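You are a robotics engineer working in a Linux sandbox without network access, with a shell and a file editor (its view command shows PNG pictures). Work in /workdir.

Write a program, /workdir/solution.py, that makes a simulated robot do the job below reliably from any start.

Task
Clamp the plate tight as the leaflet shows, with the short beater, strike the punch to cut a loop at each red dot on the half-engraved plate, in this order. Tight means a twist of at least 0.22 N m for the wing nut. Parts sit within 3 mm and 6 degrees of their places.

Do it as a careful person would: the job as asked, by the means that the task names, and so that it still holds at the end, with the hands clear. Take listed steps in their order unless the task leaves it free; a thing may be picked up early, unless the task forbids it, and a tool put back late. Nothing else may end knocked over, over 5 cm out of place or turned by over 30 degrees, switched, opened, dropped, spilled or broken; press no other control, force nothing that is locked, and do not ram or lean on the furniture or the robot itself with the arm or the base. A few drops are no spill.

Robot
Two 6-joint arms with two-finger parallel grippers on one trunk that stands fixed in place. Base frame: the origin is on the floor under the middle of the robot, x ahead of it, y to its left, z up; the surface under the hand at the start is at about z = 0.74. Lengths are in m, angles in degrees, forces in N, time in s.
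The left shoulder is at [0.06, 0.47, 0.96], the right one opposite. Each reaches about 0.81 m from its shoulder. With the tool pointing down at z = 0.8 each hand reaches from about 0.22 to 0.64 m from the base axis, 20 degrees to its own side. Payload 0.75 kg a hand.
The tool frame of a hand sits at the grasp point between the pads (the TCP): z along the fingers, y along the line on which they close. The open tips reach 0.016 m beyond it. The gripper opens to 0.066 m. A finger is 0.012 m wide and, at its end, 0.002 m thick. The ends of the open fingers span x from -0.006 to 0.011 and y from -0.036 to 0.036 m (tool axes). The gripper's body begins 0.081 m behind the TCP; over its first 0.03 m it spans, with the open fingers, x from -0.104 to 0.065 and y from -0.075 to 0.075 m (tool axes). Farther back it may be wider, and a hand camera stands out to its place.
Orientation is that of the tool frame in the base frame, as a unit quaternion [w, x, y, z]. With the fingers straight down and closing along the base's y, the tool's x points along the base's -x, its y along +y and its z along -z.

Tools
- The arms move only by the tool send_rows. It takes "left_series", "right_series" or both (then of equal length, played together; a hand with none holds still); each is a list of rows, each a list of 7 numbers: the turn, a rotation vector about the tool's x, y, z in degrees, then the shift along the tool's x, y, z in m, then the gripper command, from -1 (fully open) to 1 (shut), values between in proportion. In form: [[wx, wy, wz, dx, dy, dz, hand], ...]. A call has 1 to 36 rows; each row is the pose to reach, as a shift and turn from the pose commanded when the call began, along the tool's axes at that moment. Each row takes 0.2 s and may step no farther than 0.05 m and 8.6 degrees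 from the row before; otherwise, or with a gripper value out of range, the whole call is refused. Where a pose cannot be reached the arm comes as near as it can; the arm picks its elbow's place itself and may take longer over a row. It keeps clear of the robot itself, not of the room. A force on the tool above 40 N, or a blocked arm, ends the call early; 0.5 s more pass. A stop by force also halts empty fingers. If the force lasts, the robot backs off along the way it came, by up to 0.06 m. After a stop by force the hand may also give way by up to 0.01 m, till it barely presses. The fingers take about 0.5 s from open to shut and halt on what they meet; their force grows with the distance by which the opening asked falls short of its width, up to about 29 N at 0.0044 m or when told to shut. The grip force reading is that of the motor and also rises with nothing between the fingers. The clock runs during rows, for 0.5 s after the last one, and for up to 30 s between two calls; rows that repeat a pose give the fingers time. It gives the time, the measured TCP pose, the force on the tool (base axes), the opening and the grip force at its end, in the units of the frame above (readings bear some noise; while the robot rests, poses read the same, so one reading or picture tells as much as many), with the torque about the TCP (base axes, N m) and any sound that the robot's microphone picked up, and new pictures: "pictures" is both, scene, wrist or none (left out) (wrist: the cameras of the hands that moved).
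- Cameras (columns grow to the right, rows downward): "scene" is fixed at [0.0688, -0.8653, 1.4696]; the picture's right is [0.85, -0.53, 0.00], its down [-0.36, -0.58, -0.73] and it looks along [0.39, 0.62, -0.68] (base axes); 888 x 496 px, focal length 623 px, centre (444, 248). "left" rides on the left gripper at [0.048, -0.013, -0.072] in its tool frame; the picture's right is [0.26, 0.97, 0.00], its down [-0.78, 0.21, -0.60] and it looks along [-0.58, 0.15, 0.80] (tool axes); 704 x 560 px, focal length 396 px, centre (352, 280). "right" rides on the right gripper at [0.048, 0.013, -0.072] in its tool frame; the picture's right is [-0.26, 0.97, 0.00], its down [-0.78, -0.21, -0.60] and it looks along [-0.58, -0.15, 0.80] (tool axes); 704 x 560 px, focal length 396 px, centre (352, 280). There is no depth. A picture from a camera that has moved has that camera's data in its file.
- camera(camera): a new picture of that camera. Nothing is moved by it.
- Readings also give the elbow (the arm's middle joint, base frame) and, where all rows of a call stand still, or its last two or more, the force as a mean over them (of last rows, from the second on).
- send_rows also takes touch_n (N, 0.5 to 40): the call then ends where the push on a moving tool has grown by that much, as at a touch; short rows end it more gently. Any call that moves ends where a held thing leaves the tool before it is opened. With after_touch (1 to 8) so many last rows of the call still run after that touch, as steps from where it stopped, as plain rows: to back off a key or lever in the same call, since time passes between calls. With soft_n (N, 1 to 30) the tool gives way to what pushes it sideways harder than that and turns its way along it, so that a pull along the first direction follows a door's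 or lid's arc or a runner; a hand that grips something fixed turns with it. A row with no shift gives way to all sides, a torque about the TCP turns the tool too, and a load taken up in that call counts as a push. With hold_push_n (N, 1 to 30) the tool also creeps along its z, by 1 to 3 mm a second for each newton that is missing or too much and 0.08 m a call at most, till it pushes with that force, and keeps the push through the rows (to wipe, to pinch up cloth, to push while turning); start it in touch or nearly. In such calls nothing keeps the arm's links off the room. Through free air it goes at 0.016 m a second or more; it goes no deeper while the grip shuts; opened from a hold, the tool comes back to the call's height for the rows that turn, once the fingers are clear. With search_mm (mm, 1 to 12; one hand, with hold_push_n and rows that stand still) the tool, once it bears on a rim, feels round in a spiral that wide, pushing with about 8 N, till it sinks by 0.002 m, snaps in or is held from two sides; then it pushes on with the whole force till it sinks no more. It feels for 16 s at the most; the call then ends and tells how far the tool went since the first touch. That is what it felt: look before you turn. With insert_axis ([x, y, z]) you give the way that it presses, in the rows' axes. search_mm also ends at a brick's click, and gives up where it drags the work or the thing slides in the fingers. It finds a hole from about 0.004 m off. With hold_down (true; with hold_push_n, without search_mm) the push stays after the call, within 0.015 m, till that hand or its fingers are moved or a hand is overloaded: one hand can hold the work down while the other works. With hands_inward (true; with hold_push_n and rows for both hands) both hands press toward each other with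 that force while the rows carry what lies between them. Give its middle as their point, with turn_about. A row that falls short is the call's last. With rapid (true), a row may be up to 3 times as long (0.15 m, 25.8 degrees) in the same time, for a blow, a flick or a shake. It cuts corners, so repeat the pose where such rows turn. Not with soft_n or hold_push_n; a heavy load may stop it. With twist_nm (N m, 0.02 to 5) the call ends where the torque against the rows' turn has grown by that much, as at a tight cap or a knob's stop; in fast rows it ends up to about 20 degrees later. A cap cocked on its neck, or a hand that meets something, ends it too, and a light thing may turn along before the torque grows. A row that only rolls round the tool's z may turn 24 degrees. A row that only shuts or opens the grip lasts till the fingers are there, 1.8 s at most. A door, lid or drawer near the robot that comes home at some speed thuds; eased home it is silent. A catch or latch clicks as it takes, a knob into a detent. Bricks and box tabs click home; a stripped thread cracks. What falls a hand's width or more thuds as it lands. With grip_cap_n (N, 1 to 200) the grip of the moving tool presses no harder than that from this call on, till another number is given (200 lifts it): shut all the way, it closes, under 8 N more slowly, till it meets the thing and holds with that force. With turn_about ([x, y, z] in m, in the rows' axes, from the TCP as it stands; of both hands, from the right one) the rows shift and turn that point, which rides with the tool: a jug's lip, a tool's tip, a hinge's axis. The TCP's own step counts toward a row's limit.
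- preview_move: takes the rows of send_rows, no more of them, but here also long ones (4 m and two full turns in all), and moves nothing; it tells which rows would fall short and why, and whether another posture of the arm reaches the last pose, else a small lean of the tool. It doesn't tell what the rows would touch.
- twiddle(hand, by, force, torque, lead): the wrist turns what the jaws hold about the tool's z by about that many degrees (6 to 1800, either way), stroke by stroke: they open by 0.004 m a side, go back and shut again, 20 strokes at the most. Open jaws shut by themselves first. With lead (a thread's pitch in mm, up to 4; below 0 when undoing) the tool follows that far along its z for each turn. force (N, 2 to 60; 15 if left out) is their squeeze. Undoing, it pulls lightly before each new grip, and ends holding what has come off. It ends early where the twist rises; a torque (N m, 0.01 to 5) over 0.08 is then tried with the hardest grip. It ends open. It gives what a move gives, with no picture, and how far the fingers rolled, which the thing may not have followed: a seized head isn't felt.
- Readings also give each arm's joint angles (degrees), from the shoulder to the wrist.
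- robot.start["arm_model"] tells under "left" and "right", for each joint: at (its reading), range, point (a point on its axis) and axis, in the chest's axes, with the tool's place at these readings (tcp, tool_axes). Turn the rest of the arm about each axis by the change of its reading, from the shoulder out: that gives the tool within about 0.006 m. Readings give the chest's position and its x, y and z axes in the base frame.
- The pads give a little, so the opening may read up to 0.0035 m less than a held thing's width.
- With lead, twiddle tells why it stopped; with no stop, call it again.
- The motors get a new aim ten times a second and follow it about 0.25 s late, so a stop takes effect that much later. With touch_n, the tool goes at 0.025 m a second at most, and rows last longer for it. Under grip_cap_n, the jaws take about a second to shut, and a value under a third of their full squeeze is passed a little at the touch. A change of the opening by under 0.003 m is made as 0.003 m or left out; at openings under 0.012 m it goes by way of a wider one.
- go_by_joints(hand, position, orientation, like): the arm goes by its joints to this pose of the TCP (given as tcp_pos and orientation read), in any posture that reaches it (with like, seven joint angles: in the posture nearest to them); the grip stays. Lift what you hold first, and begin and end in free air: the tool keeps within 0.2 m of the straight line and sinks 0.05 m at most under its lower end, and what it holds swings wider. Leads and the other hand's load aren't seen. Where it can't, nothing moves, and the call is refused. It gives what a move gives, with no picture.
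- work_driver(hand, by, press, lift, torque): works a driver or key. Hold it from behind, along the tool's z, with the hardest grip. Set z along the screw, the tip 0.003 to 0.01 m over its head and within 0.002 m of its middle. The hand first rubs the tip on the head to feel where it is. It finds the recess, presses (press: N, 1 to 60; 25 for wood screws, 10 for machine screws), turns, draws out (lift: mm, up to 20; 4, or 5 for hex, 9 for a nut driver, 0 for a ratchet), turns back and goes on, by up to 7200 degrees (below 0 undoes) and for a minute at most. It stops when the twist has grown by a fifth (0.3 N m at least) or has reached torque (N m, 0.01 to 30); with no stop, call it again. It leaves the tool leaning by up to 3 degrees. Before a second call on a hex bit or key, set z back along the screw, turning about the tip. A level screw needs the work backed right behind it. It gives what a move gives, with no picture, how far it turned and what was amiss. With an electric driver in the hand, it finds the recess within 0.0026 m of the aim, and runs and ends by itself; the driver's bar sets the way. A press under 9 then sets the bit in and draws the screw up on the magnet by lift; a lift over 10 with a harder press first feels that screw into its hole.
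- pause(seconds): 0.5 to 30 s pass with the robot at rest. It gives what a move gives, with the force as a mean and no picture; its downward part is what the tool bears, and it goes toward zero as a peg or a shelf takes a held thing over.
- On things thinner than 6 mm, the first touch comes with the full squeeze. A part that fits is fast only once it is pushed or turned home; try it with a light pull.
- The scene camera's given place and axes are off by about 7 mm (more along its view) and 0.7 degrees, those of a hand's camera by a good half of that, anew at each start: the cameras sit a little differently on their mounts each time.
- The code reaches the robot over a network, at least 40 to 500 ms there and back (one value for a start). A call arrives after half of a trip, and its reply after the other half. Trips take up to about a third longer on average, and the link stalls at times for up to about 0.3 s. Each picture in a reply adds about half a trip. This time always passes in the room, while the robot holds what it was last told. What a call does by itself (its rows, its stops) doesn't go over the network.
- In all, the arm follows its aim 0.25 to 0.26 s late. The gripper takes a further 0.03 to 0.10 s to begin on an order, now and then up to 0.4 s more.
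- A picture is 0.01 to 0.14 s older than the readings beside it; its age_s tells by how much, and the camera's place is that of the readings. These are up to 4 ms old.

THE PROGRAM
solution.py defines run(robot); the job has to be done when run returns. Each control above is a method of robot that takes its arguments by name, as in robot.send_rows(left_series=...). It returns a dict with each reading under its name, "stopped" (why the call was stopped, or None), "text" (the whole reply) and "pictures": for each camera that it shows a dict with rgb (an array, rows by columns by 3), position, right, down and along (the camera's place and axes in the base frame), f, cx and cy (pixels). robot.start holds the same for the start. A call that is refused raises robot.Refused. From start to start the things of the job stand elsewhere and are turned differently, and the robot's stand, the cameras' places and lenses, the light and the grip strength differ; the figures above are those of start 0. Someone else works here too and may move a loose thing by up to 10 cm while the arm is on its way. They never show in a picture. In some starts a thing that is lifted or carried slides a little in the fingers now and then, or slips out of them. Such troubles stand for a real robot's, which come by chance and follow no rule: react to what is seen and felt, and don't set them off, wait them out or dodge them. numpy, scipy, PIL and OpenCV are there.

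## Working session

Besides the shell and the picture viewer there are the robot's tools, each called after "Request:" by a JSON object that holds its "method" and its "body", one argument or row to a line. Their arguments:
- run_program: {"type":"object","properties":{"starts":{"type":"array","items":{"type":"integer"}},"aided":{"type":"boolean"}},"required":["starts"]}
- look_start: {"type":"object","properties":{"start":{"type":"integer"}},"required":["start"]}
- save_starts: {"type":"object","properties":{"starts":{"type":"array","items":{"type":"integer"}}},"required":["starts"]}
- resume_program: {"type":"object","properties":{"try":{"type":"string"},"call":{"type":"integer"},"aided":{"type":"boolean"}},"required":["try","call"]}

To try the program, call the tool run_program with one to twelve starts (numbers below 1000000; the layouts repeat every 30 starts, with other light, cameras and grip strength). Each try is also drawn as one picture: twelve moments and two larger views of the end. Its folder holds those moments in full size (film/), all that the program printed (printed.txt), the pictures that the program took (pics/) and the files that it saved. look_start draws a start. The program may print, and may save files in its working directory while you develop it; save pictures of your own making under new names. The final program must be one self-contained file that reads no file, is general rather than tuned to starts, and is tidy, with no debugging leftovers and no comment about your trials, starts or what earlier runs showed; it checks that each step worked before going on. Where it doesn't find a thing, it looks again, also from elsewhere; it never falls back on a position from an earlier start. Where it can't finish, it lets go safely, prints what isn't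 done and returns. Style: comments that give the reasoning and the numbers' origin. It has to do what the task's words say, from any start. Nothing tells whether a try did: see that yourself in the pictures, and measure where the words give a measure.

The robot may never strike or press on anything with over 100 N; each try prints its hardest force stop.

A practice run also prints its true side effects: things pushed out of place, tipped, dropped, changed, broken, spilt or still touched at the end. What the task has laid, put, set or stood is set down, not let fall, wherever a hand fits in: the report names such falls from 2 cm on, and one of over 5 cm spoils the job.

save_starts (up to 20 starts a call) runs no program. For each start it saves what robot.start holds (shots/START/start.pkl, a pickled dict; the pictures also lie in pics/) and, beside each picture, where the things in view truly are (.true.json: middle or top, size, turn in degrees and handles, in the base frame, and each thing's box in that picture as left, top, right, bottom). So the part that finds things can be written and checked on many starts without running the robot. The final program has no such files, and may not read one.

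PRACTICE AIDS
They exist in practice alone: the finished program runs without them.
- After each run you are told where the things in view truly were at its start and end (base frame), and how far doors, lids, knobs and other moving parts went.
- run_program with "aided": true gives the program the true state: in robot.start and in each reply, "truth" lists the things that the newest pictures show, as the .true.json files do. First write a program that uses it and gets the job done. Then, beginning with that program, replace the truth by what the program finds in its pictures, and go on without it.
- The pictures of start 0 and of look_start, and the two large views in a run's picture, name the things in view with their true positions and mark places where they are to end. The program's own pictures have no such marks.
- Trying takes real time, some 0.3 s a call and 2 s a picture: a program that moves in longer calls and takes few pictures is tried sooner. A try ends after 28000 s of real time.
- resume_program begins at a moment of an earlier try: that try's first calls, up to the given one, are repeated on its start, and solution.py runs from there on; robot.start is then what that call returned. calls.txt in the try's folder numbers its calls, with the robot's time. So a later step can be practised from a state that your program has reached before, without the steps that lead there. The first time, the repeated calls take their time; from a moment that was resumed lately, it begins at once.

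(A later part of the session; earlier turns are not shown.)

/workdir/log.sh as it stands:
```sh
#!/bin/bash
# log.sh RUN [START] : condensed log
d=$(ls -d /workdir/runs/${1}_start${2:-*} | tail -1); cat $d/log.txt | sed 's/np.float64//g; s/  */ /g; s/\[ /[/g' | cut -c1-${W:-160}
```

```bash
cd /workdir; cat src/55_search.py src/70_shop.py
```

```text
# ----------------------------------------------------------------------------------------------
# Finding things. Views are laid onto one level chart; there a coloured thing shows as its
# footprint and a metal one as the circle of its top. Each likely spot is then put to the test
# by fitting the thing's shape to the views.
# ----------------------------------------------------------------------------------------------

def worktop(block):
    """Corners of the table up to the leaflet's back; the block is screwed down on its middle line."""
    return pos(block)[:2] + np.array([[-0.22, -0.615], [0.38, 0.615]])


def resting(shape, T=np.eye(4)):
    """The turn T, with the shape's middle over the origin and its lowest point at height zero."""
    T = shift(-apply(T, shape.middle[None])[0]) @ T
    return shift(0, 0, -apply(T, shape.corners)[:, 2].min()) @ T


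class Look:
    """How a sort of thing is recognised.

    `colour`: its redness and yellowness over the table's, and their spread (none for bare metal);
    `period`: the turn after which it looks the same; `rests`: the ways it lies on a level top.
    """

    def __init__(self, name, count, shape, colour, period, *rests):
        self.name, self.count, self.shape, self.colour, self.period = name, count, shape, colour, period
        self.rests = [resting(shape, T) for T in rests or [np.eye(4)]]

    def likeness(self, F, table):
        """How well features agree with its colour. Where red or green is burnt out, redness or
        yellowness may be higher than they read."""
        off = (F - table)[..., 1:] - self.colour[:2]
        burnt = F @ np.array([[1, 1], [2 / 3, -1 / 3], [1 / 3, 1 / 3]]) > np.log(258)
        off = np.where(burnt & (off < 0), off * [0.2, 0.7], off)
        return np.exp(-0.5 * (off ** 2).sum(-1) / self.colour[2] ** 2)


LOOKS = [
    Look("stand", 1, STAND, (0.15, 0.26, 0.06), 0),
    Look("ring", 1, RING, (0.41, 0.36, 0.08), 0),
    Look("plate", 1, PLATE, None, 360),
    Look("beater", 1, BEATER, (0.26, 0.05, 0.09), 360),
    Look("strap", 3, STRAP, (-0.41, -0.43, 0.16), 180),
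    Look("nut", 3, NUT, (0.18, 0.55, 0.16), 360, turn(0, 110), np.eye(4)),
    Look("anvil", 1, ANVIL, None, 0),
    Look("post", 3, POST, None, 0),
]
FALLEN = [
    Look("post", 1, POST, None, 180, turn(1, 90)),
    Look("strap", 1, STRAP, (-0.41, -0.43, 0.16), 180, turn(0, 90)),
    Look("nut", 1, NUT, (0.18, 0.55, 0.16), 360, turn(0, 99)),     # on its hub alone
    Look("punch", 1, PUNCH, (-0.65, -0.08, 0.2), 360, turn(1, 87.7)),
]


def correlate(values, kernel):
    return cv2.filter2D(values.astype(np.float32), -1, kernel.astype(np.float32), borderType=cv2.BORDER_CONSTANT)


def under(shape, T, cell):
    """The cells round the origin that lie under a shape."""
    n = int((shape.radius + 12 * MM) / cell)
    x, y = np.mgrid[-n:n + 1, -n:n + 1] * cell
    covered = sum(solid.roof(T, x, y) for solid in shape.solids) > 0
    return covered & (np.hypot(x, y) > shape.hollow[0] * MM) if shape is RING else covered


def footprint(shape, T, cell):
    """A kernel that is positive under a shape and negative in a strip round it, each part summing to one."""
    covered = under(shape, T, cell)
    away = cv2.distanceTransform((~covered).astype(np.uint8), cv2.DIST_L2, 3) * cell
    strip = (away > 4 * MM) & (away < 12 * MM)
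    return covered / covered.sum() - 0.7 * strip / strip.sum()


def contour(shape, T, cell):
    """A kernel that answers to `edge_directions` along a shape's footprint."""
    covered = cv2.GaussianBlur(under(shape, T, cell).astype(np.float32), (0, 0), 0.9)
    kernel = (np.gradient(covered, axis=0) + 1j * np.gradient(covered, axis=1)) ** 2
    return kernel / abs(kernel).sum()


def mosaic(chart, views, others, measure):
    """The mean over the views of some measure of their features, with zero where none sees the chart."""
    total, weight = 0, 0.01
    for view in views:
        F, seen = chart.lay(view, others)
        if seen.any():
            total, weight = total + measure(F, view.arm.table_colour) * seen, weight + seen
    return total / weight + np.zeros(chart.points.shape[:2])


def edge_directions(F, table):
    """Edges as complex numbers of twice their normal's angle, so that either contrast adds up."""
    F = cv2.GaussianBlur(F - table, (0, 0), 0.7) * [1, 2, 1.5]
    g = np.gradient(F, axis=0) + 1j * np.gradient(F, axis=1)
    return (g ** 2).sum(-1) / ((abs(g) ** 2).sum(-1) + 0.035 ** 2)


def likely_spots(views, look, rest, area, level, others):
    """Poses where a thing may lie in one way, the likeliest first."""
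    height, margin = apply(rest, look.shape.corners)[:, 2].max(), np.array([[-0.02], [0.02]])
    yaws = np.arange(0, look.period, 10) if look.period and look.shape is not PLATE else [0]
    if look.colour:
        chart = Chart(*area + margin, level + 0.7 * height, 2 * MM)
        like = mosaic(chart, views, others, look.likeness)
        scores = np.array([correlate(like, footprint(look.shape, turn(2, yaw) @ rest, chart.cell)) for yaw in yaws])
    else:
        # A cylinder is seen by the rim of its top, or by its flanks if it lies.
        chart = Chart(*area + margin, level + (height - 0.5 * MM if len(yaws) == 1 else height / 2), 1.25 * MM)
        edges = mosaic(chart, views, others, edge_directions)
        kernels = [contour(look.shape, turn(2, yaw) @ rest, chart.cell) for yaw in yaws]
        scores = 1.5 * np.array([correlate(edges.real, k.real) + correlate(edges.imag, k.imag) for k in kernels])
    score = scores.max(0) * ((chart.points[..., :2] > area[0]) & (chart.points[..., :2] < area[1])).all(-1)
    while score.max() > 0.12:
        at = np.unravel_index(np.argmax(score), score.shape)
        spot = chart.points[at]
        yield shift(spot[0], spot[1], level) @ turn(2, yaws[scores[:, at[0], at[1]].argmax()]) @ rest, score.max()
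        score[np.linalg.norm(chart.points - spot, axis=-1) < min(look.shape.radius, 0.04)] = 0


def clearest(views, shape, T, others, count=3):
    """The few views that show most of a thing."""
    def worth(view):
        points = apply(T, shape.corners[::len(shape.corners) // 24 + 1])
        shown = (view.inside(view.project(points), 4) & ~view.hidden(points, others)).mean()
        return max(shown - 0.3, 0) / np.linalg.norm(pos(view.camera) - points.mean(0))
    worths = np.array([worth(view) for view in views])
    return [views[k] for k in np.argsort(-worths)[:count] if worths[k] > 0]


def dots_heading(views, T):
    """The turn of a plate about its middle that brings its three dots onto the reddest spots."""
    turns = np.arange(0, 360, 2.0)
    points = apply(T @ turn(2, turns), DOTS).reshape(-1, 3)
    score = np.zeros(len(turns))
    for view in views:
        uv = view.project(points)
        red = cv2.dilate(features(view.image)[..., 1] - view.arm.table_colour[1], np.ones((7, 7)))
        score += (np.clip(sample(red, uv) - 0.35, -0.1, 0.3) * (view.inside(uv) & ~view.hidden(points))).reshape(-1, 3).sum(1)
    return turns[np.argmax(np.convolve(np.r_[score[-1], score, score[0]], np.ones(3), "valid"))], score.max()


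def steel_in_sight(view, shape, T, others):
    """One if most of a shape is in sight and as grey as the table, and down to zero as it is not.
    Steel's tint stays within 0.05 of the table's; wood and brass differ by 0.1 and more."""
    rim, core = apply(T, outline(view, shape, T)[0]), apply(T, (shape.corners + shape.middle) / 2)
    shown = (view.inside(view.project(rim), 4) & ~view.hidden(rim, others, 4 * MM)).mean()
    tint = np.median(features(sample(view.image, view.project(core))) - view.arm.table_colour, 0)[1:]
    return min(shown / 0.7, 1) * np.interp(abs(tint).max(), [0.06, 0.14], [1, 0])


def examine(views, look, guess, others, dropped):
    """The best fit of a thing near a guessed pose. If it was dropped, it may lean on something."""
    views = clearest(views, look.shape, guess, others)
    if not views:
        return Fit(guess, 0.0, 0, None)
    spin = 15 if look.period else 0.01
    prior = freedom([8, 8, 1.5], [0.5, 0.5, spin])
    reach = 7 * MM * views[0].f / np.linalg.norm(pos(views[0].camera) - pos(guess))
    reaches = np.round(np.geomspace(reach, 3, 5))
    middle = apply(guess, look.shape.middle[None])[0]
    if look.name == "plate":
        guess = fit_shape(views, look.shape, guess, prior, reaches, others).pose
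        heading_, seen = dots_heading(views, guess)
        guess = guess @ turn(2, heading_)
        if seen < 0.3:
            return Fit(guess, 0.0, 0, None)
    elif look.period == 360:
        # A footprint says little about which way round a thing lies.
        starts = about(middle, turn(2, np.arange(0, 360, 30 if look.name == "nut" else 180))) @ guess
        guess = max((fit_shape(views[:2], look.shape, T, prior, reaches[::2], others) for T in starts),
                    key=lambda fit: fit.match).pose

    def judged(prior):
        # Far from the block the views disagree by a millimetre or two, so each is judged on its own.
        fit, near = fit_shape(views, look.shape, guess, prior, reaches, others), freedom([1.5] * 3, [0.5, 0.5, 2])
        matches = np.array([fit_shape([view], look.shape, fit.pose, near, (5, 3), others).match for view in views])
        fit.match = matches.mean()
        if dropped and look.name == "post":
            # Any two parallel edges look like a lying post, so it has to show itself, and in two views.
            weights = np.array([steel_in_sight(view, look.shape, fit.pose, others) for view in views])
            fit.match = np.sort(matches * weights)[-2:].sum() / 2
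        return fit

    fit = judged(prior)
    if dropped and len(views) > 1 and fit.match < 0.6:
        leaning = judged(freedom([8, 8, 8], [15, 15, spin]))
        if leaning.match > fit.match + 0.15:
            return leaning
    return fit


def search(views, look, standing, count, area, base=None, dropped=False):
    """Up to `count` things of one sort that are not among those known to be standing there.

    `base`: shape and pose of the block or the plate, to search on that instead of the table.
    """
    level = TABLE if base is None else base[1][2, 3] + PLATE_FLOOR * MM * (base[0] is PLATE)
    others = [(solid, T) for shape, T in standing for solid in shape.solids
              if apply(T, solid.corners)[:, 2].max() > level + 2 * MM and (base is None or T is not base[1] or shape is BLOCK)]
    found = []
    for rest in look.rests:
        tried = 0
        for guess, score in likely_spots(views, look, rest, area, level, others):
            middle = apply(guess, look.shape.middle[None])[0]
            core = np.array([middle, [*middle[:2], level + 6 * MM]])
            if (any(solid.depth(apply(inv(T), core)).min() < 4 * MM for solid, T in others)
                    or base and np.linalg.norm((middle - pos(base[1]))[:2]) > base[0].radius):
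                continue
            found.append(examine(views, look, guess, others, dropped))
            found[-1].rank = found[-1].match + 0.4 * score
            tried += 1
            if tried >= count + (8 if look.name == "post" else 2):
                break
    best = []
    for fit in sorted(found, key=lambda fit: -fit.rank):
        middle = pos(fit.pose @ shift(look.shape.middle))
        if fit.match > 0.3 and all(np.linalg.norm(middle - pos(f.pose @ shift(look.shape.middle))) > 0.016 for f in best):
            best.append(fit)
    return best[:count]


def table_colour(views, block):
    """The table's features as one camera shows them; most of what is round the block is table."""
    chart = Chart(*worktop(block), TABLE, 0.01)
    beside = np.linalg.norm(chart.points - pos(block), axis=-1) > BLOCK.radius + 0.02
    return np.median(np.concatenate([F[seen & beside] for F, seen in map(chart.lay, views)]), 0)


def spot_leaflet(views, block):
    """The leaflet, which leans on a stand behind the block, by its white lower edge."""
    chart = Chart(pos(block)[:2] + (0.1, -0.42), pos(block)[:2] + (0.38, 0.42), TABLE + 4 * MM, 2 * MM)
    white = mosaic(chart, views, [(solid, block) for solid in BLOCK.solids],
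                   lambda F, table: np.clip((F - table)[..., 0] / 0.45, 0, 1) * (abs((F - table)[..., 1] + 0.03) < 0.1) - 0.5)
    cells = np.stack(np.broadcast_arrays(*np.mgrid[-125:126, -125:126], 0), -1) * 2.0
    yaws, scores = np.arange(-24, 24.1, 1.5), []
    for yaw in yaws:
        x, y = np.moveaxis(cells @ turn(2, yaw)[:3, :3], -1, 0)[:2]
        kernel = (abs(x) < 20) * (abs(y) < 240) * np.where((x > 0) & (abs(y) < 210), 1, -1)
        scores.append(correlate(white, kernel / abs(kernel).sum()))
    k = np.argmax(np.max(scores, (1, 2)))
    return shift(*chart.peak(scores[k])[:2], TABLE) @ turn(2, yaws[k]) if scores[k].max() > 0.1 else None


# ----------------------------------------------------------------------------------------------
# The workplace: what stands where, and safe ways between postures
# ----------------------------------------------------------------------------------------------

PARKED = np.array([0, -25, 115, 0, 80, 0.0])    # folded back, high over the arm's own side
# Swing of the hand from the way it reaches, pitch, lean and distance of the views of the block.
CALIBRATION_VIEWS = [(-20, -5, 0, 0.4), (-58, 5, 10, 0.29), (68, -10, -20, 0.25), (-12, 15, -10, 0.21),
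                     (-95, -15, 15, 0.23)]
# Middles of the views of the table (y towards the arm's own side); they overlap by half.
SWEEP = [(0.66, 0.14), (0.68, 0.33), (0.62, 0.52), (0.42, 0.54), (0.42, 0.38), (0.4, 0.2)]


class Thing:
    def __init__(self, name, shape, pose):
        self.name, self.shape, self.pose = name, shape, pose
        self.placed = False

    @property
    def middle(self):
        return apply(self.pose, self.shape.middle[None])[0]

    @property
    def round(self):
        """Whether it looks the same however it is turned on the spot."""
        return self.name in ("anvil", "ring", "post", "stand", "punch") and abs(self.pose[2, 2]) > 0.9


def hand_skin(arm, opening):
    """Points on a hand and on what it holds, in the tool's frame."""
    load = [arm.hold.load] if arm.hold else []
    return np.concatenate([BODY_SKIN, finger_points(opening)[::3], *load])


class Shop:
    def __init__(self, robot):
        self.arms = {side: Arm(robot, side) for side in SIDES}
        self.calibration = Calibration(self.arms)
        self.things = []
        self.waiting, self.in_the_way = None, []    # an arm that stays over the block, and its shapes
        self.rng = np.random.default_rng(0)

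    @property
    def block(self):
        return self.calibration.block

    def standing(self, *without):
        block = [] if self.block is None else [(BLOCK, self.block)]
        without += tuple(arm.hold.thing for arm in self.arms.values() if arm.hold)
        return block + [(t.shape, t.pose) for t in self.things if t not in without]

    def named(self, name):
        return [thing for thing in self.things if thing.name == name]

    def hold_on(self, thing):
        return next((arm.hold for arm in self.arms.values() if arm.hold and arm.hold.thing is thing), None)

    def in_stand(self, punch):
        return (not self.hold_on(punch) and punch.round
                and np.linalg.norm(pos(punch.pose) - pos(self.named("stand")[0].pose)) < 0.02)

    def terrain(self, *without):
        return Terrain(self.standing(*without) + self.in_the_way)

    def solids(self, near, *without, block=True):
        """What may hide something near a point from a hand camera. The plate is open to what lies in it."""
        return [(solid, T) for shape, T in self.standing(*without)[not block:] for solid in shape.solids
                if 0.075 * (shape is PLATE) <= np.linalg.norm(apply(T, shape.middle[None])[0] - near) < shape.radius + 0.25]

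    def park(self, arm):
        if abs(arm.q - PARKED).max() > 5:
            self.travel(arm, PARKED)

    def end_waiting(self):
        """Frees the arm that stays over the block, once the other is out of its way."""
        for arm in self.arms.values():
            if self.waiting not in (None, arm):
                self.park(arm)
        self.waiting, self.in_the_way = None, []

    def travel(self, arm, goal, terrain=None, margin=0.02):
        """Goes up, across and down to a posture, no higher than is needed to clear everything."""
        for other in self.arms.values():
            if other not in (arm, self.waiting) and abs(goal - PARKED).max() > 5:
                self.park(other)
        terrain, skin = terrain or self.terrain(), hand_skin(arm, arm.opening)
        start, end = arm.tool, fk(arm.side, goal)
        ways = []

        def consider(first, across, last):
            stops = [first[-1], *across, last[0]]
            path = np.concatenate([np.linspace(a, b, 40) for a, b in zip(stops, stops[1:])])
            ways.append((terrain.gap(terrain.wide, fk(arm.side, path), skin).min(), first, across, last))
            return ways[-1][0]

        for height in TABLE + np.array([0, 0.08, 0.11, 0.14, 0.17, 0.21, 0.26, 0.32, 0.38]):
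            first = arm.line(start, shift((height - start[2, 3]) * EZ) @ start, 0.04) if height > start[2, 3] else [arm.q]
            last = [goal]
            for k in range(int(np.ceil((height - end[2, 3]) / 0.04))):
                last.insert(0, posture(arm.side, shift(min(0.04 * k + 0.04, height - end[2, 3]) * EZ) @ end, last[0]))
            if consider(first, [], last) > margin:
                break
        # Where the other arm is too tall to go over, detours round it are tried at random.
        if max(way[0] for way in ways) < 0:
            for _, first, _, last in 30 * ways[3:]:
                via = np.clip(self.rng.normal((first[-1] + last[0]) / 2, 20), Q_LOW, Q_HIGH)
                if consider(first, [via], last) > margin / 2:
                    break
        gap, first, across, last = max(ways, key=lambda way: way[0])
        if gap < 0:
            raise Failed("there is no clear way for the arm")
        if across: dbg("DETOUR", len(ways), gap)
        arm.follow(first + across + last, 0.03 if arm.hold else 0.044)

    # -- looking about --

    def peek(self, arm, target, distance, swing=0.0, pitch=-15, lean=0.0):
        """A view of a point from some distance, with the hand swung round by so many degrees."""
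        outward = unit((target - SHOULDER[arm.side]) * [1, 1, 0])
        T = viewpoint(arm, target, distance, heading(outward) + swing, pitch, lean)
        terrain, skin = self.terrain(), hand_skin(arm, MAX_OPENING)
        # What is too far for a view from above is looked at more and more from the side.
        for tip in range(0, 70, 3):
            tipped = about(target, twist(np.r_[0, 0, 0, np.radians(tip) * np.cross(outward, EZ)])) @ T
            if joint_room(ik(arm.side, tipped)) > 3 and terrain.gap(terrain.wide, tipped[None], skin)[0] > 0.03:
                self.travel(arm, ik(arm.side, tipped), terrain)
                return [arm.look()]
        return []

    def calibrate(self, arm):
        """Looks at the block from postures that differ in every joint, till five views agree."""
        views, sighted, side = [], 0, np.sign(-SHOULDER[arm.side][1])
        for k, (swing, pitch, lean, distance) in enumerate(2 * CALIBRATION_VIEWS):
            known = self.block is not None
            target = pos(self.block) if known else np.array([0.47, 0, BLOCK_TOP])
            for view in self.peek(arm, target, distance + 0.01 * k, side * (swing + 4 * k), pitch, side * lean):
                views.append(view)
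                fit = spot_block(view, target if known else None)
                if fit:
                    self.calibration.add(view, fit)
                    sighted += 1
            if sighted >= 5 or (sighted == 4 and k >= 4):
                break
        if sighted < 3:
            raise Failed(f"the {arm.side} camera does not find the block")
        mount = spot_fingers(views)
        if mount:
            self.calibration.mounts[arm.side] = mount
            self.calibration.solve()
        return views

    def sweep(self, arm, swing=0.0):
        """Views that cover an arm's half of the table; shut fingers hide less of them."""
        arm.open_to(0)
        side = np.sign(SHOULDER[arm.side][1])
        return [view for x, y in SWEEP for view in self.peek(arm, np.array([x, side * y, TABLE]), 0.34, swing)]

    def nearest_arm(self, point):
        return self.arms[nearest_side(point)]

    def find(self, looks, count, views, near=None):
        """Poses of things not yet known. Doubtful ones get a closer look, missing ones a wider search.
        A thing that went astray `near` some point may also lie on the block or in the plate."""
        astray, standing = near is not None, self.standing()
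        bases = [None] + [base for base in standing if astray and base[0] in (BLOCK, PLATE)]
        for attempt in range(6):
            close = astray and attempt < 3
            area, fits = worktop(self.block), []
            if close:
                area = np.clip([near[:2] - 0.16, near[:2] + 0.16], *area)
            for look, base in itertools.product(looks, bases):
                patch = area if base is None else np.clip(pos(base[1])[:2] + np.array([[-1], [1]]) * base[0].radius, *area)
                if (patch[1] - patch[0]).min() > 0.02:
                    fits += search(views, look, standing, count, patch, base, astray)
            fits = sorted(fits, key=lambda fit: -fit.rank)[:count]
            doubtful = [fit for fit in fits if fit.match < np.interp(attempt, [0, 1, 4], [0.6, 0.48, 0.42])]
            dbg("find", looks[0].name, attempt, [round(f.match, 2) for f in fits], *([pos(fits[0].pose) * 1e3, fits[0].pose[2, :3]] if astray and fits else []))
            if len(fits) == count and not doubtful:
                return [fit.pose for fit in fits]
            swing = (70, -70, 0)[attempt % 3]
            for fit in doubtful:
                views += self.peek(self.nearest_arm(pos(fit.pose)), pos(fit.pose), 0.2, swing, 0)
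            if close:
                views += self.peek(self.nearest_arm(near), near, 0.33, swing)
            elif len(fits) < count or attempt % 2:
                for arm in self.arms.values():
                    views += self.sweep(arm, swing)
        raise Failed(f"a {looks[0].name} was not found")

    def survey(self):
        """Calibrates both arms and finds everything on the table."""
        for arm in self.arms.values():
            arm.anchor(PARKED)
        views = []
        for arm in reversed(self.arms.values()):
            own = self.calibrate(arm)
            own += self.sweep(arm)
            arm.table_colour = table_colour(own, self.block)
            views += own
        for view in views:
            view.locate()
        leaflet = spot_leaflet(views, self.block)
        if leaflet is not None:
            self.things.append(Thing("leaflet", LEAFLET, leaflet))
        for look in LOOKS:
            self.things += [Thing(look.name, look.shape, T) for T in self.find([look], look.count, views)]
            if look.name == "stand":
                self.things.append(Thing("punch", PUNCH, self.things[-1].pose @ shift(0, 0, PUNCH_IN_STAND)))

    def find_again(self, thing):
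        """Looks for a thing that was moved or has slipped away, first round where it was."""
        near, arm = np.append(thing.middle[:2], TABLE + 0.02), self.nearest_arm(thing.middle)
        gone = [thing] + [t for t in self.named("punch") if thing.name == "stand" and self.in_stand(t)]
        self.things = [t for t in self.things if t not in gone]
        arm.open_to(0)
        try:
            looks = [look for look in LOOKS + FALLEN if look.name == thing.name]
            views = self.peek(arm, near, 0.33) + self.peek(arm, near, 0.25, -60, 0)
            before, thing.pose = thing.pose, self.find(looks, 1, views, near)[0]
            for punch in gone[1:]:
                punch.pose = shift(pos(thing.pose) - pos(before)) @ punch.pose
        finally:
            self.things += gone
```

```bash
cd /workdir; cat tmp/rv.py; cat tmp/m.py; cat src/dev_r.py src/dev_util.py; ls runs/085_start194 runs/085_start194/pics | head -60; W=170 ./log.sh 085 194 | head -30
```

```text
from sol import *
import glob,json,sys,os
def run_dir(r): 
    r=str(r); return glob.glob('/workdir/runs/%03d_start'%int(r.split(':')[0])+(r.split(':')[1] if ':' in r else '*'))[0]
def state(r,name): return load_state(None,run_dir(r)+'/state_%s.pkl'%name)
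def pics(r): return sorted(f[:-5] for f in glob.glob(run_dir(r)+'/pics/*.json') if 'scene' not in f and 'true' not in f)
def pic_view(shop,f,opening=.066):
    j=json.load(open(f+'.json')); side=f.split('_')[-1]; a=shop.arms[side]
    C=shift(j['position']); C[:3,:3]=Rotation.from_matrix(np.array([j[k] for k in('right','down','along')]).T).as_matrix()
    a.motors=ik(side,C@inv(a.nominal_mount)); a.opening=opening; j['rgb']=cv2.imread(f+'.png')[:,:,::-1]
    return View(a,j)
import sys,cv2,glob,numpy as np
# m.py run cols scale names...
r=glob.glob('/workdir/runs/%03d_*'%int(sys.argv[1].split(':')[0])+(sys.argv[1].split(':')[1] if ':' in sys.argv[1] else ''))[0]; cols=int(sys.argv[2]); sc=float(sys.argv[3])
ims=[cv2.imread(r+'/d%03d.jpg'%int(n) if n.isdigit() else r+'/'+n) for n in sys.argv[4:]]
ims=[cv2.resize(i,None,fx=sc,fy=sc,interpolation=cv2.INTER_AREA) for i in ims]
h=max(i.shape[0] for i in ims); w=max(i.shape[1] for i in ims); M=np.zeros(((len(ims)+cols-1)//cols*h,cols*w,3),np.uint8)
for k,i in enumerate(ims): M[k//cols*h:k//cols*h+i.shape[0],k%cols*w:k%cols*w+i.shape[1]]=i
cv2.imwrite('/workdir/tmp/a.png',M)

import traceback
_run,_fit,_tight,_fe,_let=run,fit_part,tighten_clamp,fetch_early,let_go
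EXPERIMENT=False; WINDINGS=[]; _wi=Winding.__init__
def _w(s,*a): _wi(s,*a); WINDINGS.append(s)
Winding.__init__=_w
def fetch_early(shop,p): save_state(shop,'cal'); _fe(shop,p); save_state(shop,'fetched')
def fit_part(shop,p):
    _fit(shop,p); save_state(shop,'p%d'%(sum(t.placed for t in shop.things)-1))
def tighten_clamp(shop,n): _tight(shop,n); save_state(shop,'tight')
def let_go(shop):
    save_state(shop,'last')
    if not any(a.hold for a in shop.arms.values()) and all(t.placed for t in shop.named('nut')):
        L=shop.arms['left']; L.open_to(MAX_OPENING); dbg('end',*shop.peek(L,apply(shop.named('plate')[0].pose,DOTS)[1],.2))
        if EXPERIMENT and 'truth' in L.reply and len(WINDINGS)==3:
            dbg('straps',tru(shop,L,'strap'))
            for w in WINDINGS[:2]:
                w.sight(); dbg('before',tru(shop,w.arm,'strap',w.nut.middle))
                w.under.pose=w.under.pose@turn(2,skew_of(shop,w.under)+5); straighten(shop,w.under); w.sight(); dbg('after',w.stroke()); w.arm.rise(.03); w.sight()
    _let(shop)
def run(robot):
    try: _run(Counting(robot))
    except Exception: LOG(traceback.format_exc()); raise


import pickle
np.set_printoptions(linewidth=200, suppress=True, precision=2)
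def draw(view, things, scale=1, crop=None, size=None):
    """things: list of (shape, T). returns BGR image"""
    im = np.clip(view.image, 0, 255).astype(np.uint8)[:, :, ::-1].copy()
    o = np.zeros(2)
    if crop is not None:
        c = view.project(np.asarray(crop[0], float)[None])[0]; w = int(crop[1] * view.f / np.linalg.norm(crop[0] - pos(view.camera)))
        o = np.clip(np.round(c - w), -5000, 5000); M = np.float32([[1, 0, -o[0]], [0, 1, -o[1]]]); im = cv2.warpAffine(im, M, (2 * w, 2 * w))
        scale = (size or 400) / (2 * w)
    im = cv2.resize(im, None, fx=scale, fy=scale, interpolation=cv2.INTER_CUBIC if scale > 1 else cv2.INTER_AREA)
    for shape, T in things:
        P, n, c = outline(view, shape, T, 4.0)
        if not len(P): continue
        W = apply(T, P); hid = view.hidden(W)
        for uv, h in zip(view.project(W), hid):
            x = ((uv - o + .5) * scale - .5) * 16
            if abs(x).max() < 1e6: cv2.circle(im, (int(x[0]), int(x[1])), 14, (0, 0, 255) if h else (0, 255, 0), -1, cv2.LINE_AA, 4)
    return im
def mont(ims, cols, scale=1.0):
    ims = [cv2.resize(i, None, fx=scale, fy=scale, interpolation=cv2.INTER_AREA) for i in ims]
    h = max(i.shape[0] for i in ims); w = max(i.shape[1] for i in ims); rows = (len(ims) + cols - 1) // cols
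    M = np.zeros((rows * h, cols * w, 3), np.uint8)
    for k, i in enumerate(ims): M[k // cols * h:k // cols * h + i.shape[0], k % cols * w:k % cols * w + i.shape[1]] = i
    return M
class FakeArm:
    pass
def pack(v):
    return dict(side=v.arm.side, motors=v.motors, opening=v.opening, rgb=v.rgb, f=v.f, c=v.centre, offsets=v.arm.offsets.copy(), mount=v.arm.mount.copy())
def unpack(d, cal=None):
    a = FakeArm(); a.side, a.motors, a.opening = d['side'], d['motors'], d['opening']
    a.offsets, a.mount = (d['offsets'], d['mount']) if cal is None else cal[d['side']]
    return View(a, dict(rgb=d['rgb'], f=d['f'], cx=d['c'][0] + .5, cy=d['c'][1] + .5))
_vinit = View.__init__
def _init(self, arm, picture):
    _vinit(self, arm, picture); self.rgb = picture['rgb']
View.__init__ = _init
NAMES={'round anvil':('anvil',ANVIL),'leather ring':('ring',RING),'half-engraved plate':('plate',PLATE),'heel post':('post',POST),'clamp strap':('strap',STRAP),'wing nut':('nut',NUT),'short beater':('beater',BEATER),'teal punch':('punch',PUNCH),'punch stand':('stand',STAND),'leaflet':('leaflet',LEAFLET)}
def truth_pose(t):
    n,sh=NAMES[t['name']]
    return n,sh,shift(t['centre'])@turn(2,t['yaw']+(90 if n in('plate','leaflet') else 0))@turn(0,t['tilt'] if n!='punch' else 0)@shift(-sh.middle)
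DBG={'n':0,'calls':0}; SEEN=set()
class Counting:
    def __init__(s,r): s.r=r
    def __getattr__(s,n):
        a=getattr(s.r,n)
        if n in('send_rows','go_by_joints','camera','pause','twiddle','preview_move'):
            def f(**k):
                DBG['calls']+=1; r=a(**k); DBG['t']=r.get('time_s',0) if isinstance(r,dict) else 0
                for l in r.get('text','').split('\n'):
                    if 'sound' in l.lower() or 'hear' in l.lower(): LOG('SOUND '+l)
                    elif not l.startswith(('time_s','left','right','chest')) and l.strip() not in ('','done','Done.'):
                        key=''.join(c for c in l if c.isalpha())
                        if key not in SEEN or 'short' in l or 'reach' in l: LOG('TEXT '+l)
                        SEEN.add(key)
                return r
            return f
        return a
def dbg(tag,*a):
    out=[tag]; view=None; th=None; things=[]
    for x in a:
        if isinstance(x,View): view=x
        elif isinstance(x,Thing): th=x; out.append(x.name)
        elif isinstance(x,tuple) and isinstance(x[-1],Fit): out.append('m%.2f/%d'%(x[1].match,x[1].count)); things.append((x[0],x[1].pose))
        elif isinstance(x,Fit):
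            out.append('m%.2f/%d'%(x.match,x.count)); things.append((BLOCK if things or th is None else th.shape,x.pose))
            if len(things)==1 and th is not None and tag=='take': out.append(str(((pos(x.pose)-pos(th.pose))*1e3).round(1)))
        elif isinstance(x,float): out.append('%.4g'%x)
        else: out.append(str(x))
    if view is not None:
        DBG['n']+=1; out.append('#%d'%DBG['n']); cv2.imwrite('d%03d.jpg'%DBG['n'],draw(view,things),[1,88])
    LOG(' '.join(out))
def LOG(s):
    with open('log.txt','a') as f: f.write('[%d %.0fs] %s\n'%(DBG['calls'],DBG.get('t',0),s))
def save_state(shop,name):
    rs=[(a,a.robot) for a in shop.arms.values()]
    for a,r in rs: a.robot=None
    import io
    pickle.dump((shop_state(shop),dict(DBG)),open('state_%s.pkl'%name,'wb'))
    for a,r in rs: a.robot=r
    LOG('STATE %s at call %d'%(name,DBG['calls']))
def shop_state(shop):
    arms={s:{k:v for k,v in a.__dict__.items() if k not in('view','reply','robot','hold')} for s,a in shop.arms.items()}
    for s,a in shop.arms.items(): arms[s]['held']=a.hold and (shop.things.index(a.hold.thing),a.hold.grip)
    c=shop.calibration
    return dict(arms=arms,views={s:pack(a.view) for s,a in shop.arms.items()},cal={k:v for k,v in c.__dict__.items() if k!='arms'},things=[(t.name,t.pose,t.placed) for t in shop.things])
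SHAPES={n:s for n,s in NAMES.values()}
def load_state(robot,path):
    st,d=pickle.load(open(path,'rb')); DBG.update(d); shop=Shop.__new__(Shop); shop.arms={}
    for s,v in st['arms'].items():
        a=Arm.__new__(Arm); a.adrift=False; a.__dict__.update(v); a.robot=robot; a.hold=None; a.view=unpack(st['views'][s]); a.view.arm=a; shop.arms[s]=a
    shop.calibration=Calibration(shop.arms); shop.calibration.__dict__.update(st['cal']); shop.rng=np.random.default_rng(0); shop.things=[]; shop.in_the_way=[]; shop.waiting=None
    for n,T,p in st['things']:
        t=Thing(n,SHAPES[n],T); t.placed=p; shop.things.append(t)
    for a in shop.arms.values():
        if getattr(a,'held',None): t=shop.things[a.held[0]]; a.hold=Hold(shop,a,t,KINDS[t.name],a.held[1])
    return shop
def dev_places(shop):
    places=leaflet_places()
    for p in places:
        for t in shop.things:
            if t.name==p.name and t.placed and np.linalg.norm(pos(shop.block@p.pose)-pos(t.pose))<.02: p.thing=t
    return places
def tru(shop,a,name,near=None):
    out=[]
    for t in a.reply.get('truth',[]):
        if NAMES.get(t['name'],[0])[0]==name and (near is None or np.linalg.norm(t['centre']-near)<.04):
            out.append('%s y%s t%s'%((apply(inv(shop.block),np.array([t['centre']]))[0]*1e3).round(1),t['yaw'],t['tilt']))
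    return ' '.join(out)
runs/085_start194:
calls.txt
film
film.png
log.txt
pics
printed.txt
solution.py
state_last.pkl

runs/085_start194/pics:
000_left.json
000_left.png
000_right.json
000_right.png
000_scene.json
000_scene.png
005_right.json
005_right.png
007_right.json
007_right.png
010_right.json
010_right.png
012_right.json
012_right.png
015_right.json
015_right.png
018_right.json
018_right.png
020_right.json
020_right.png
023_right.json
023_right.png
025_right.json
025_right.png
028_right.json
028_right.png
030_right.json
030_right.png
034_left.json
034_left.png
037_left.json
037_left.png
040_left.json
040_left.png
042_left.json
042_left.png
045_left.json
045_left.png
048_left.json
048_left.png
050_left.json
050_left.png
053_left.json
053_left.png
055_left.json
055_left.png
058_left.json
058_left.png
060_left.json
[47 98s] find stand 0 []
[72 145s] find stand 1 []
[98 199s] find stand 2 []
[104 215s] ADRIFT left 0.044 [-0.25 -1.14 -0.39 -0.03 0.23 -0.08] [3. 44. 33. -0. 105. -2.]
[106 217s] anchor [0. -0. -0.03 0. 0.06 0. ]
[125 249s] find stand 3 []
[151 303s] find stand 4 []
[177 359s] find stand 5 []
[203 411s] GIVE UP a stand was not found
[203 411s] STATE last at call 203
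[203 411s] Traceback (most recent call last):
 File "solution.py", line 3246, in run
 try: _run(Counting(robot))
 ~~~~^^^^^^^^^^^^^^^^^
 File "solution.py", line 3112, in run
 let_go(shop)
 ~~~~~~^^^^^^
 File "solution.py", line 3238, in let_go
 L=shop.arms['left']; L.open_to(MAX_OPENING); dbg('end',*shop.peek(L,apply(shop.named('plate')[0].pose,DOTS)[1],.2))
 ~~~~~~~~~~~~~~~~~~~^^^
IndexError: list index out of range
```

```bash
cd /workdir; python3 tmp/m.py 85:194 3 0.6 pics/000_scene.png pics/048_left.png pics/050_left.png pics/053_left.png pics/055_left.png pics/020_right.png; cat src/30_vision.py | sed -n 1,120p
```

```text
# ----------------------------------------------------------------------------------------------
# Fitting shapes to pictures
# ----------------------------------------------------------------------------------------------

def features(colours):
    """Lightness, redness and yellowness as log ratios, so that the light's strength drops out."""
    c = np.log(colours + 10)
    return np.stack([c.mean(-1), c[..., 0] - c[..., 1], c[..., 1] - c[..., 2]], -1)


def sample(image, uv):
    """The image at pixel positions of any array shape."""
    flat = uv.reshape(-1, 2).astype(np.float32)
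    rows = np.resize(flat, (len(flat) // 1000 + 1, 1000, 2))
    values = cv2.remap(image, rows[..., 0], rows[..., 1], cv2.INTER_LINEAR, borderMode=cv2.BORDER_REPLICATE)
    return values.reshape(rows.shape[0] * 1000, -1)[:len(flat)].reshape(uv.shape[:-1] + image.shape[2:])


class View:
    """A picture from a hand camera, with the arm's state when it was taken."""

    def __init__(self, arm, picture):
        self.arm, self.motors, self.opening = arm, arm.motors.copy(), arm.opening
        self.image = cv2.GaussianBlur(picture["rgb"].astype(np.float32), (0, 0), 0.6)
        light = features(self.image)[..., 0]
        self.grain = np.median(abs(light - cv2.GaussianBlur(light, (0, 0), 2))[light > np.median(light)])
        self.f = picture["f"]
        self.centre = np.array([picture["cx"], picture["cy"]]) - 0.5     # pixels count from their middles
        self.locate()

    def locate(self):
        """Takes the camera's place from the arm's latest calibration."""
        self.tool = fk(self.arm.side, self.motors + self.arm.offsets)
        self.camera = self.tool @ self.arm.mount

    def project(self, points):
        v = (points - pos(self.camera)) @ self.camera[:3, :3]
        return v[..., :2] / np.maximum(v[..., 2:], 0.005) * self.f + self.centre

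    def inside(self, uv, border=0.0):
        size = np.array(self.image.shape[1::-1])
        return ((uv > border) & (uv < size - 1 - border)).all(-1)

    def on_plane(self, uv, z):
        """Where the rays through these pixels meet the level plane at height z."""
        d = (np.asarray(uv, float) - self.centre) / self.f
        rays = np.concatenate([d, np.ones(d.shape[:-1] + (1,))], -1) @ self.camera[:3, :3].T
        return pos(self.camera) + rays * ((z - pos(self.camera)[2]) / np.minimum(rays[..., 2:], -1e-3))

    def fingers(self):
        return [(SLIM_FINGER, self.tool @ T) for T in both_fingers(self.opening)]

    def hidden(self, points, others=(), margin=1.5 * MM):
        """Which points lie behind the camera's own fingers or behind other (solid, pose) pairs."""
        hidden = np.zeros(len(points), bool)
        for solid, T in self.fingers() + list(others):
            back = inv(T)
            hidden |= solid.hides(apply(back, pos(self.camera)[None])[0], apply(back, points), margin)
        return hidden

    def runs_across(self, uv, normals):
        """Whether the picture changes along the normals there, and not so much sideways."""
        spots = uv[:, None] + np.array([[-1], [0], [1]]) * normals[:, None]
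        changes = [(features(sample(self.image, spots + way[:, None]))
                    - features(sample(self.image, spots - way[:, None]))) ** 2
                   for way in (1.5 * normals, 1.5 * normals[:, ::-1] * [1, -1])]
        return changes[0].sum((1, 2)) > 3 * changes[1].sum((1, 2))

    def find_edges(self, uv, normals, contrasts, reach):
        """Along each normal, the offset in pixels of the best edge within reach, and its strength."""
        t = np.arange(-reach - 2.5, reach + 2.51, 0.5)
        line = uv[:, None] + t[:, None] * normals[:, None]
        along = (normals[:, ::-1] * [1, -1])[:, None]
        profile = sum(sample(self.image, line + s * along) for s in (-1, 0, 1)) / 3
        F = features(profile)
        step = (F[:, 1:-9] + F[:, 3:-7] - F[:, 7:-3] - F[:, 9:-1]) / 2
        # Where no contrast is known any step counts, less the gentle slope of a shadow round it.
        slope = (F[:, :-10] + F[:, 1:-9] - F[:, 3:-7] - F[:, 2:-8]
                 + F[:, 7:-3] + F[:, 8:-2] - F[:, 9:-1] - F[:, 10:]) / 2
        strength = np.where(contrasts.any(1)[:, None], (step * contrasts[:, None]).sum(-1),
                            np.linalg.norm((step - 0.5 * slope) * [1.5, 1.5, 1], axis=-1))
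        t = t[5:-5]
        best = np.argmax(strength * (1 - 0.4 * (t / reach) ** 2), 1)
        k = np.arange(len(best))
        # The logarithm would pull an edge to its dark side, so the plain colours place it.
        window = profile[k[:, None], best[:, None] + np.arange(1, 10)]
        fall = np.einsum("nkc,nc->nk", window[:, :-1] - window[:, 1:], window[:, 0] - window[:, -1])
        fall = np.maximum(fall, 0) ** 2
        fine = fall @ (np.arange(8) - 3.5) * 0.5 / (fall.sum(1) + 1e-9)
        return t[best] + fine, strength[k, best]


def outline(view, shape, T, spacing=4.0):
    """Points on a shape's edges as a view sees it: in its own frame, with normals and contrasts."""
    eye = apply(inv(T), pos(view.camera)[None])[0]
    found = []
    for solid in shape.outlined:
        uv = view.project(apply(T, solid.corners))
        a = cv2.convexHull(uv.astype(np.float32), returnPoints=False)[:, 0]
        b = np.roll(a, -1)
        length = np.linalg.norm(uv[b] - uv[a], axis=1)
        ends = np.cumsum(length)
        s = np.arange(0, ends[-1], max(spacing, ends[-1] / 150))
        k = np.searchsorted(ends, s, side="right")
        part = (1 - (ends[k] - s) / length[k])[:, None]
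        points = solid.corners[a[k]] * (1 - part) + solid.corners[b[k]] * part
        normals = unit((uv[b] - uv[a])[k][:, ::-1] * [1, -1])
        normals *= np.sign(((uv[a[k]] - uv.mean(0)) * normals).sum(1))[:, None]
        keep = np.ones(len(points), bool)
        for other in shape.solids:
            if other is not solid:
                # Outlines of one material merge, so there the solid behind counts too.
                merge = other.contrast == solid.contrast
                keep &= ~other.hides(eye, eye + (points - eye) * (2 if merge else 0.99), 0.2 * MM)
        found.append((points[keep], normals[keep], solid.contrast))
    for rim in shape.rims:
        if (eye - rim.centre)[2] * rim.facing <= 0:
            continue
```

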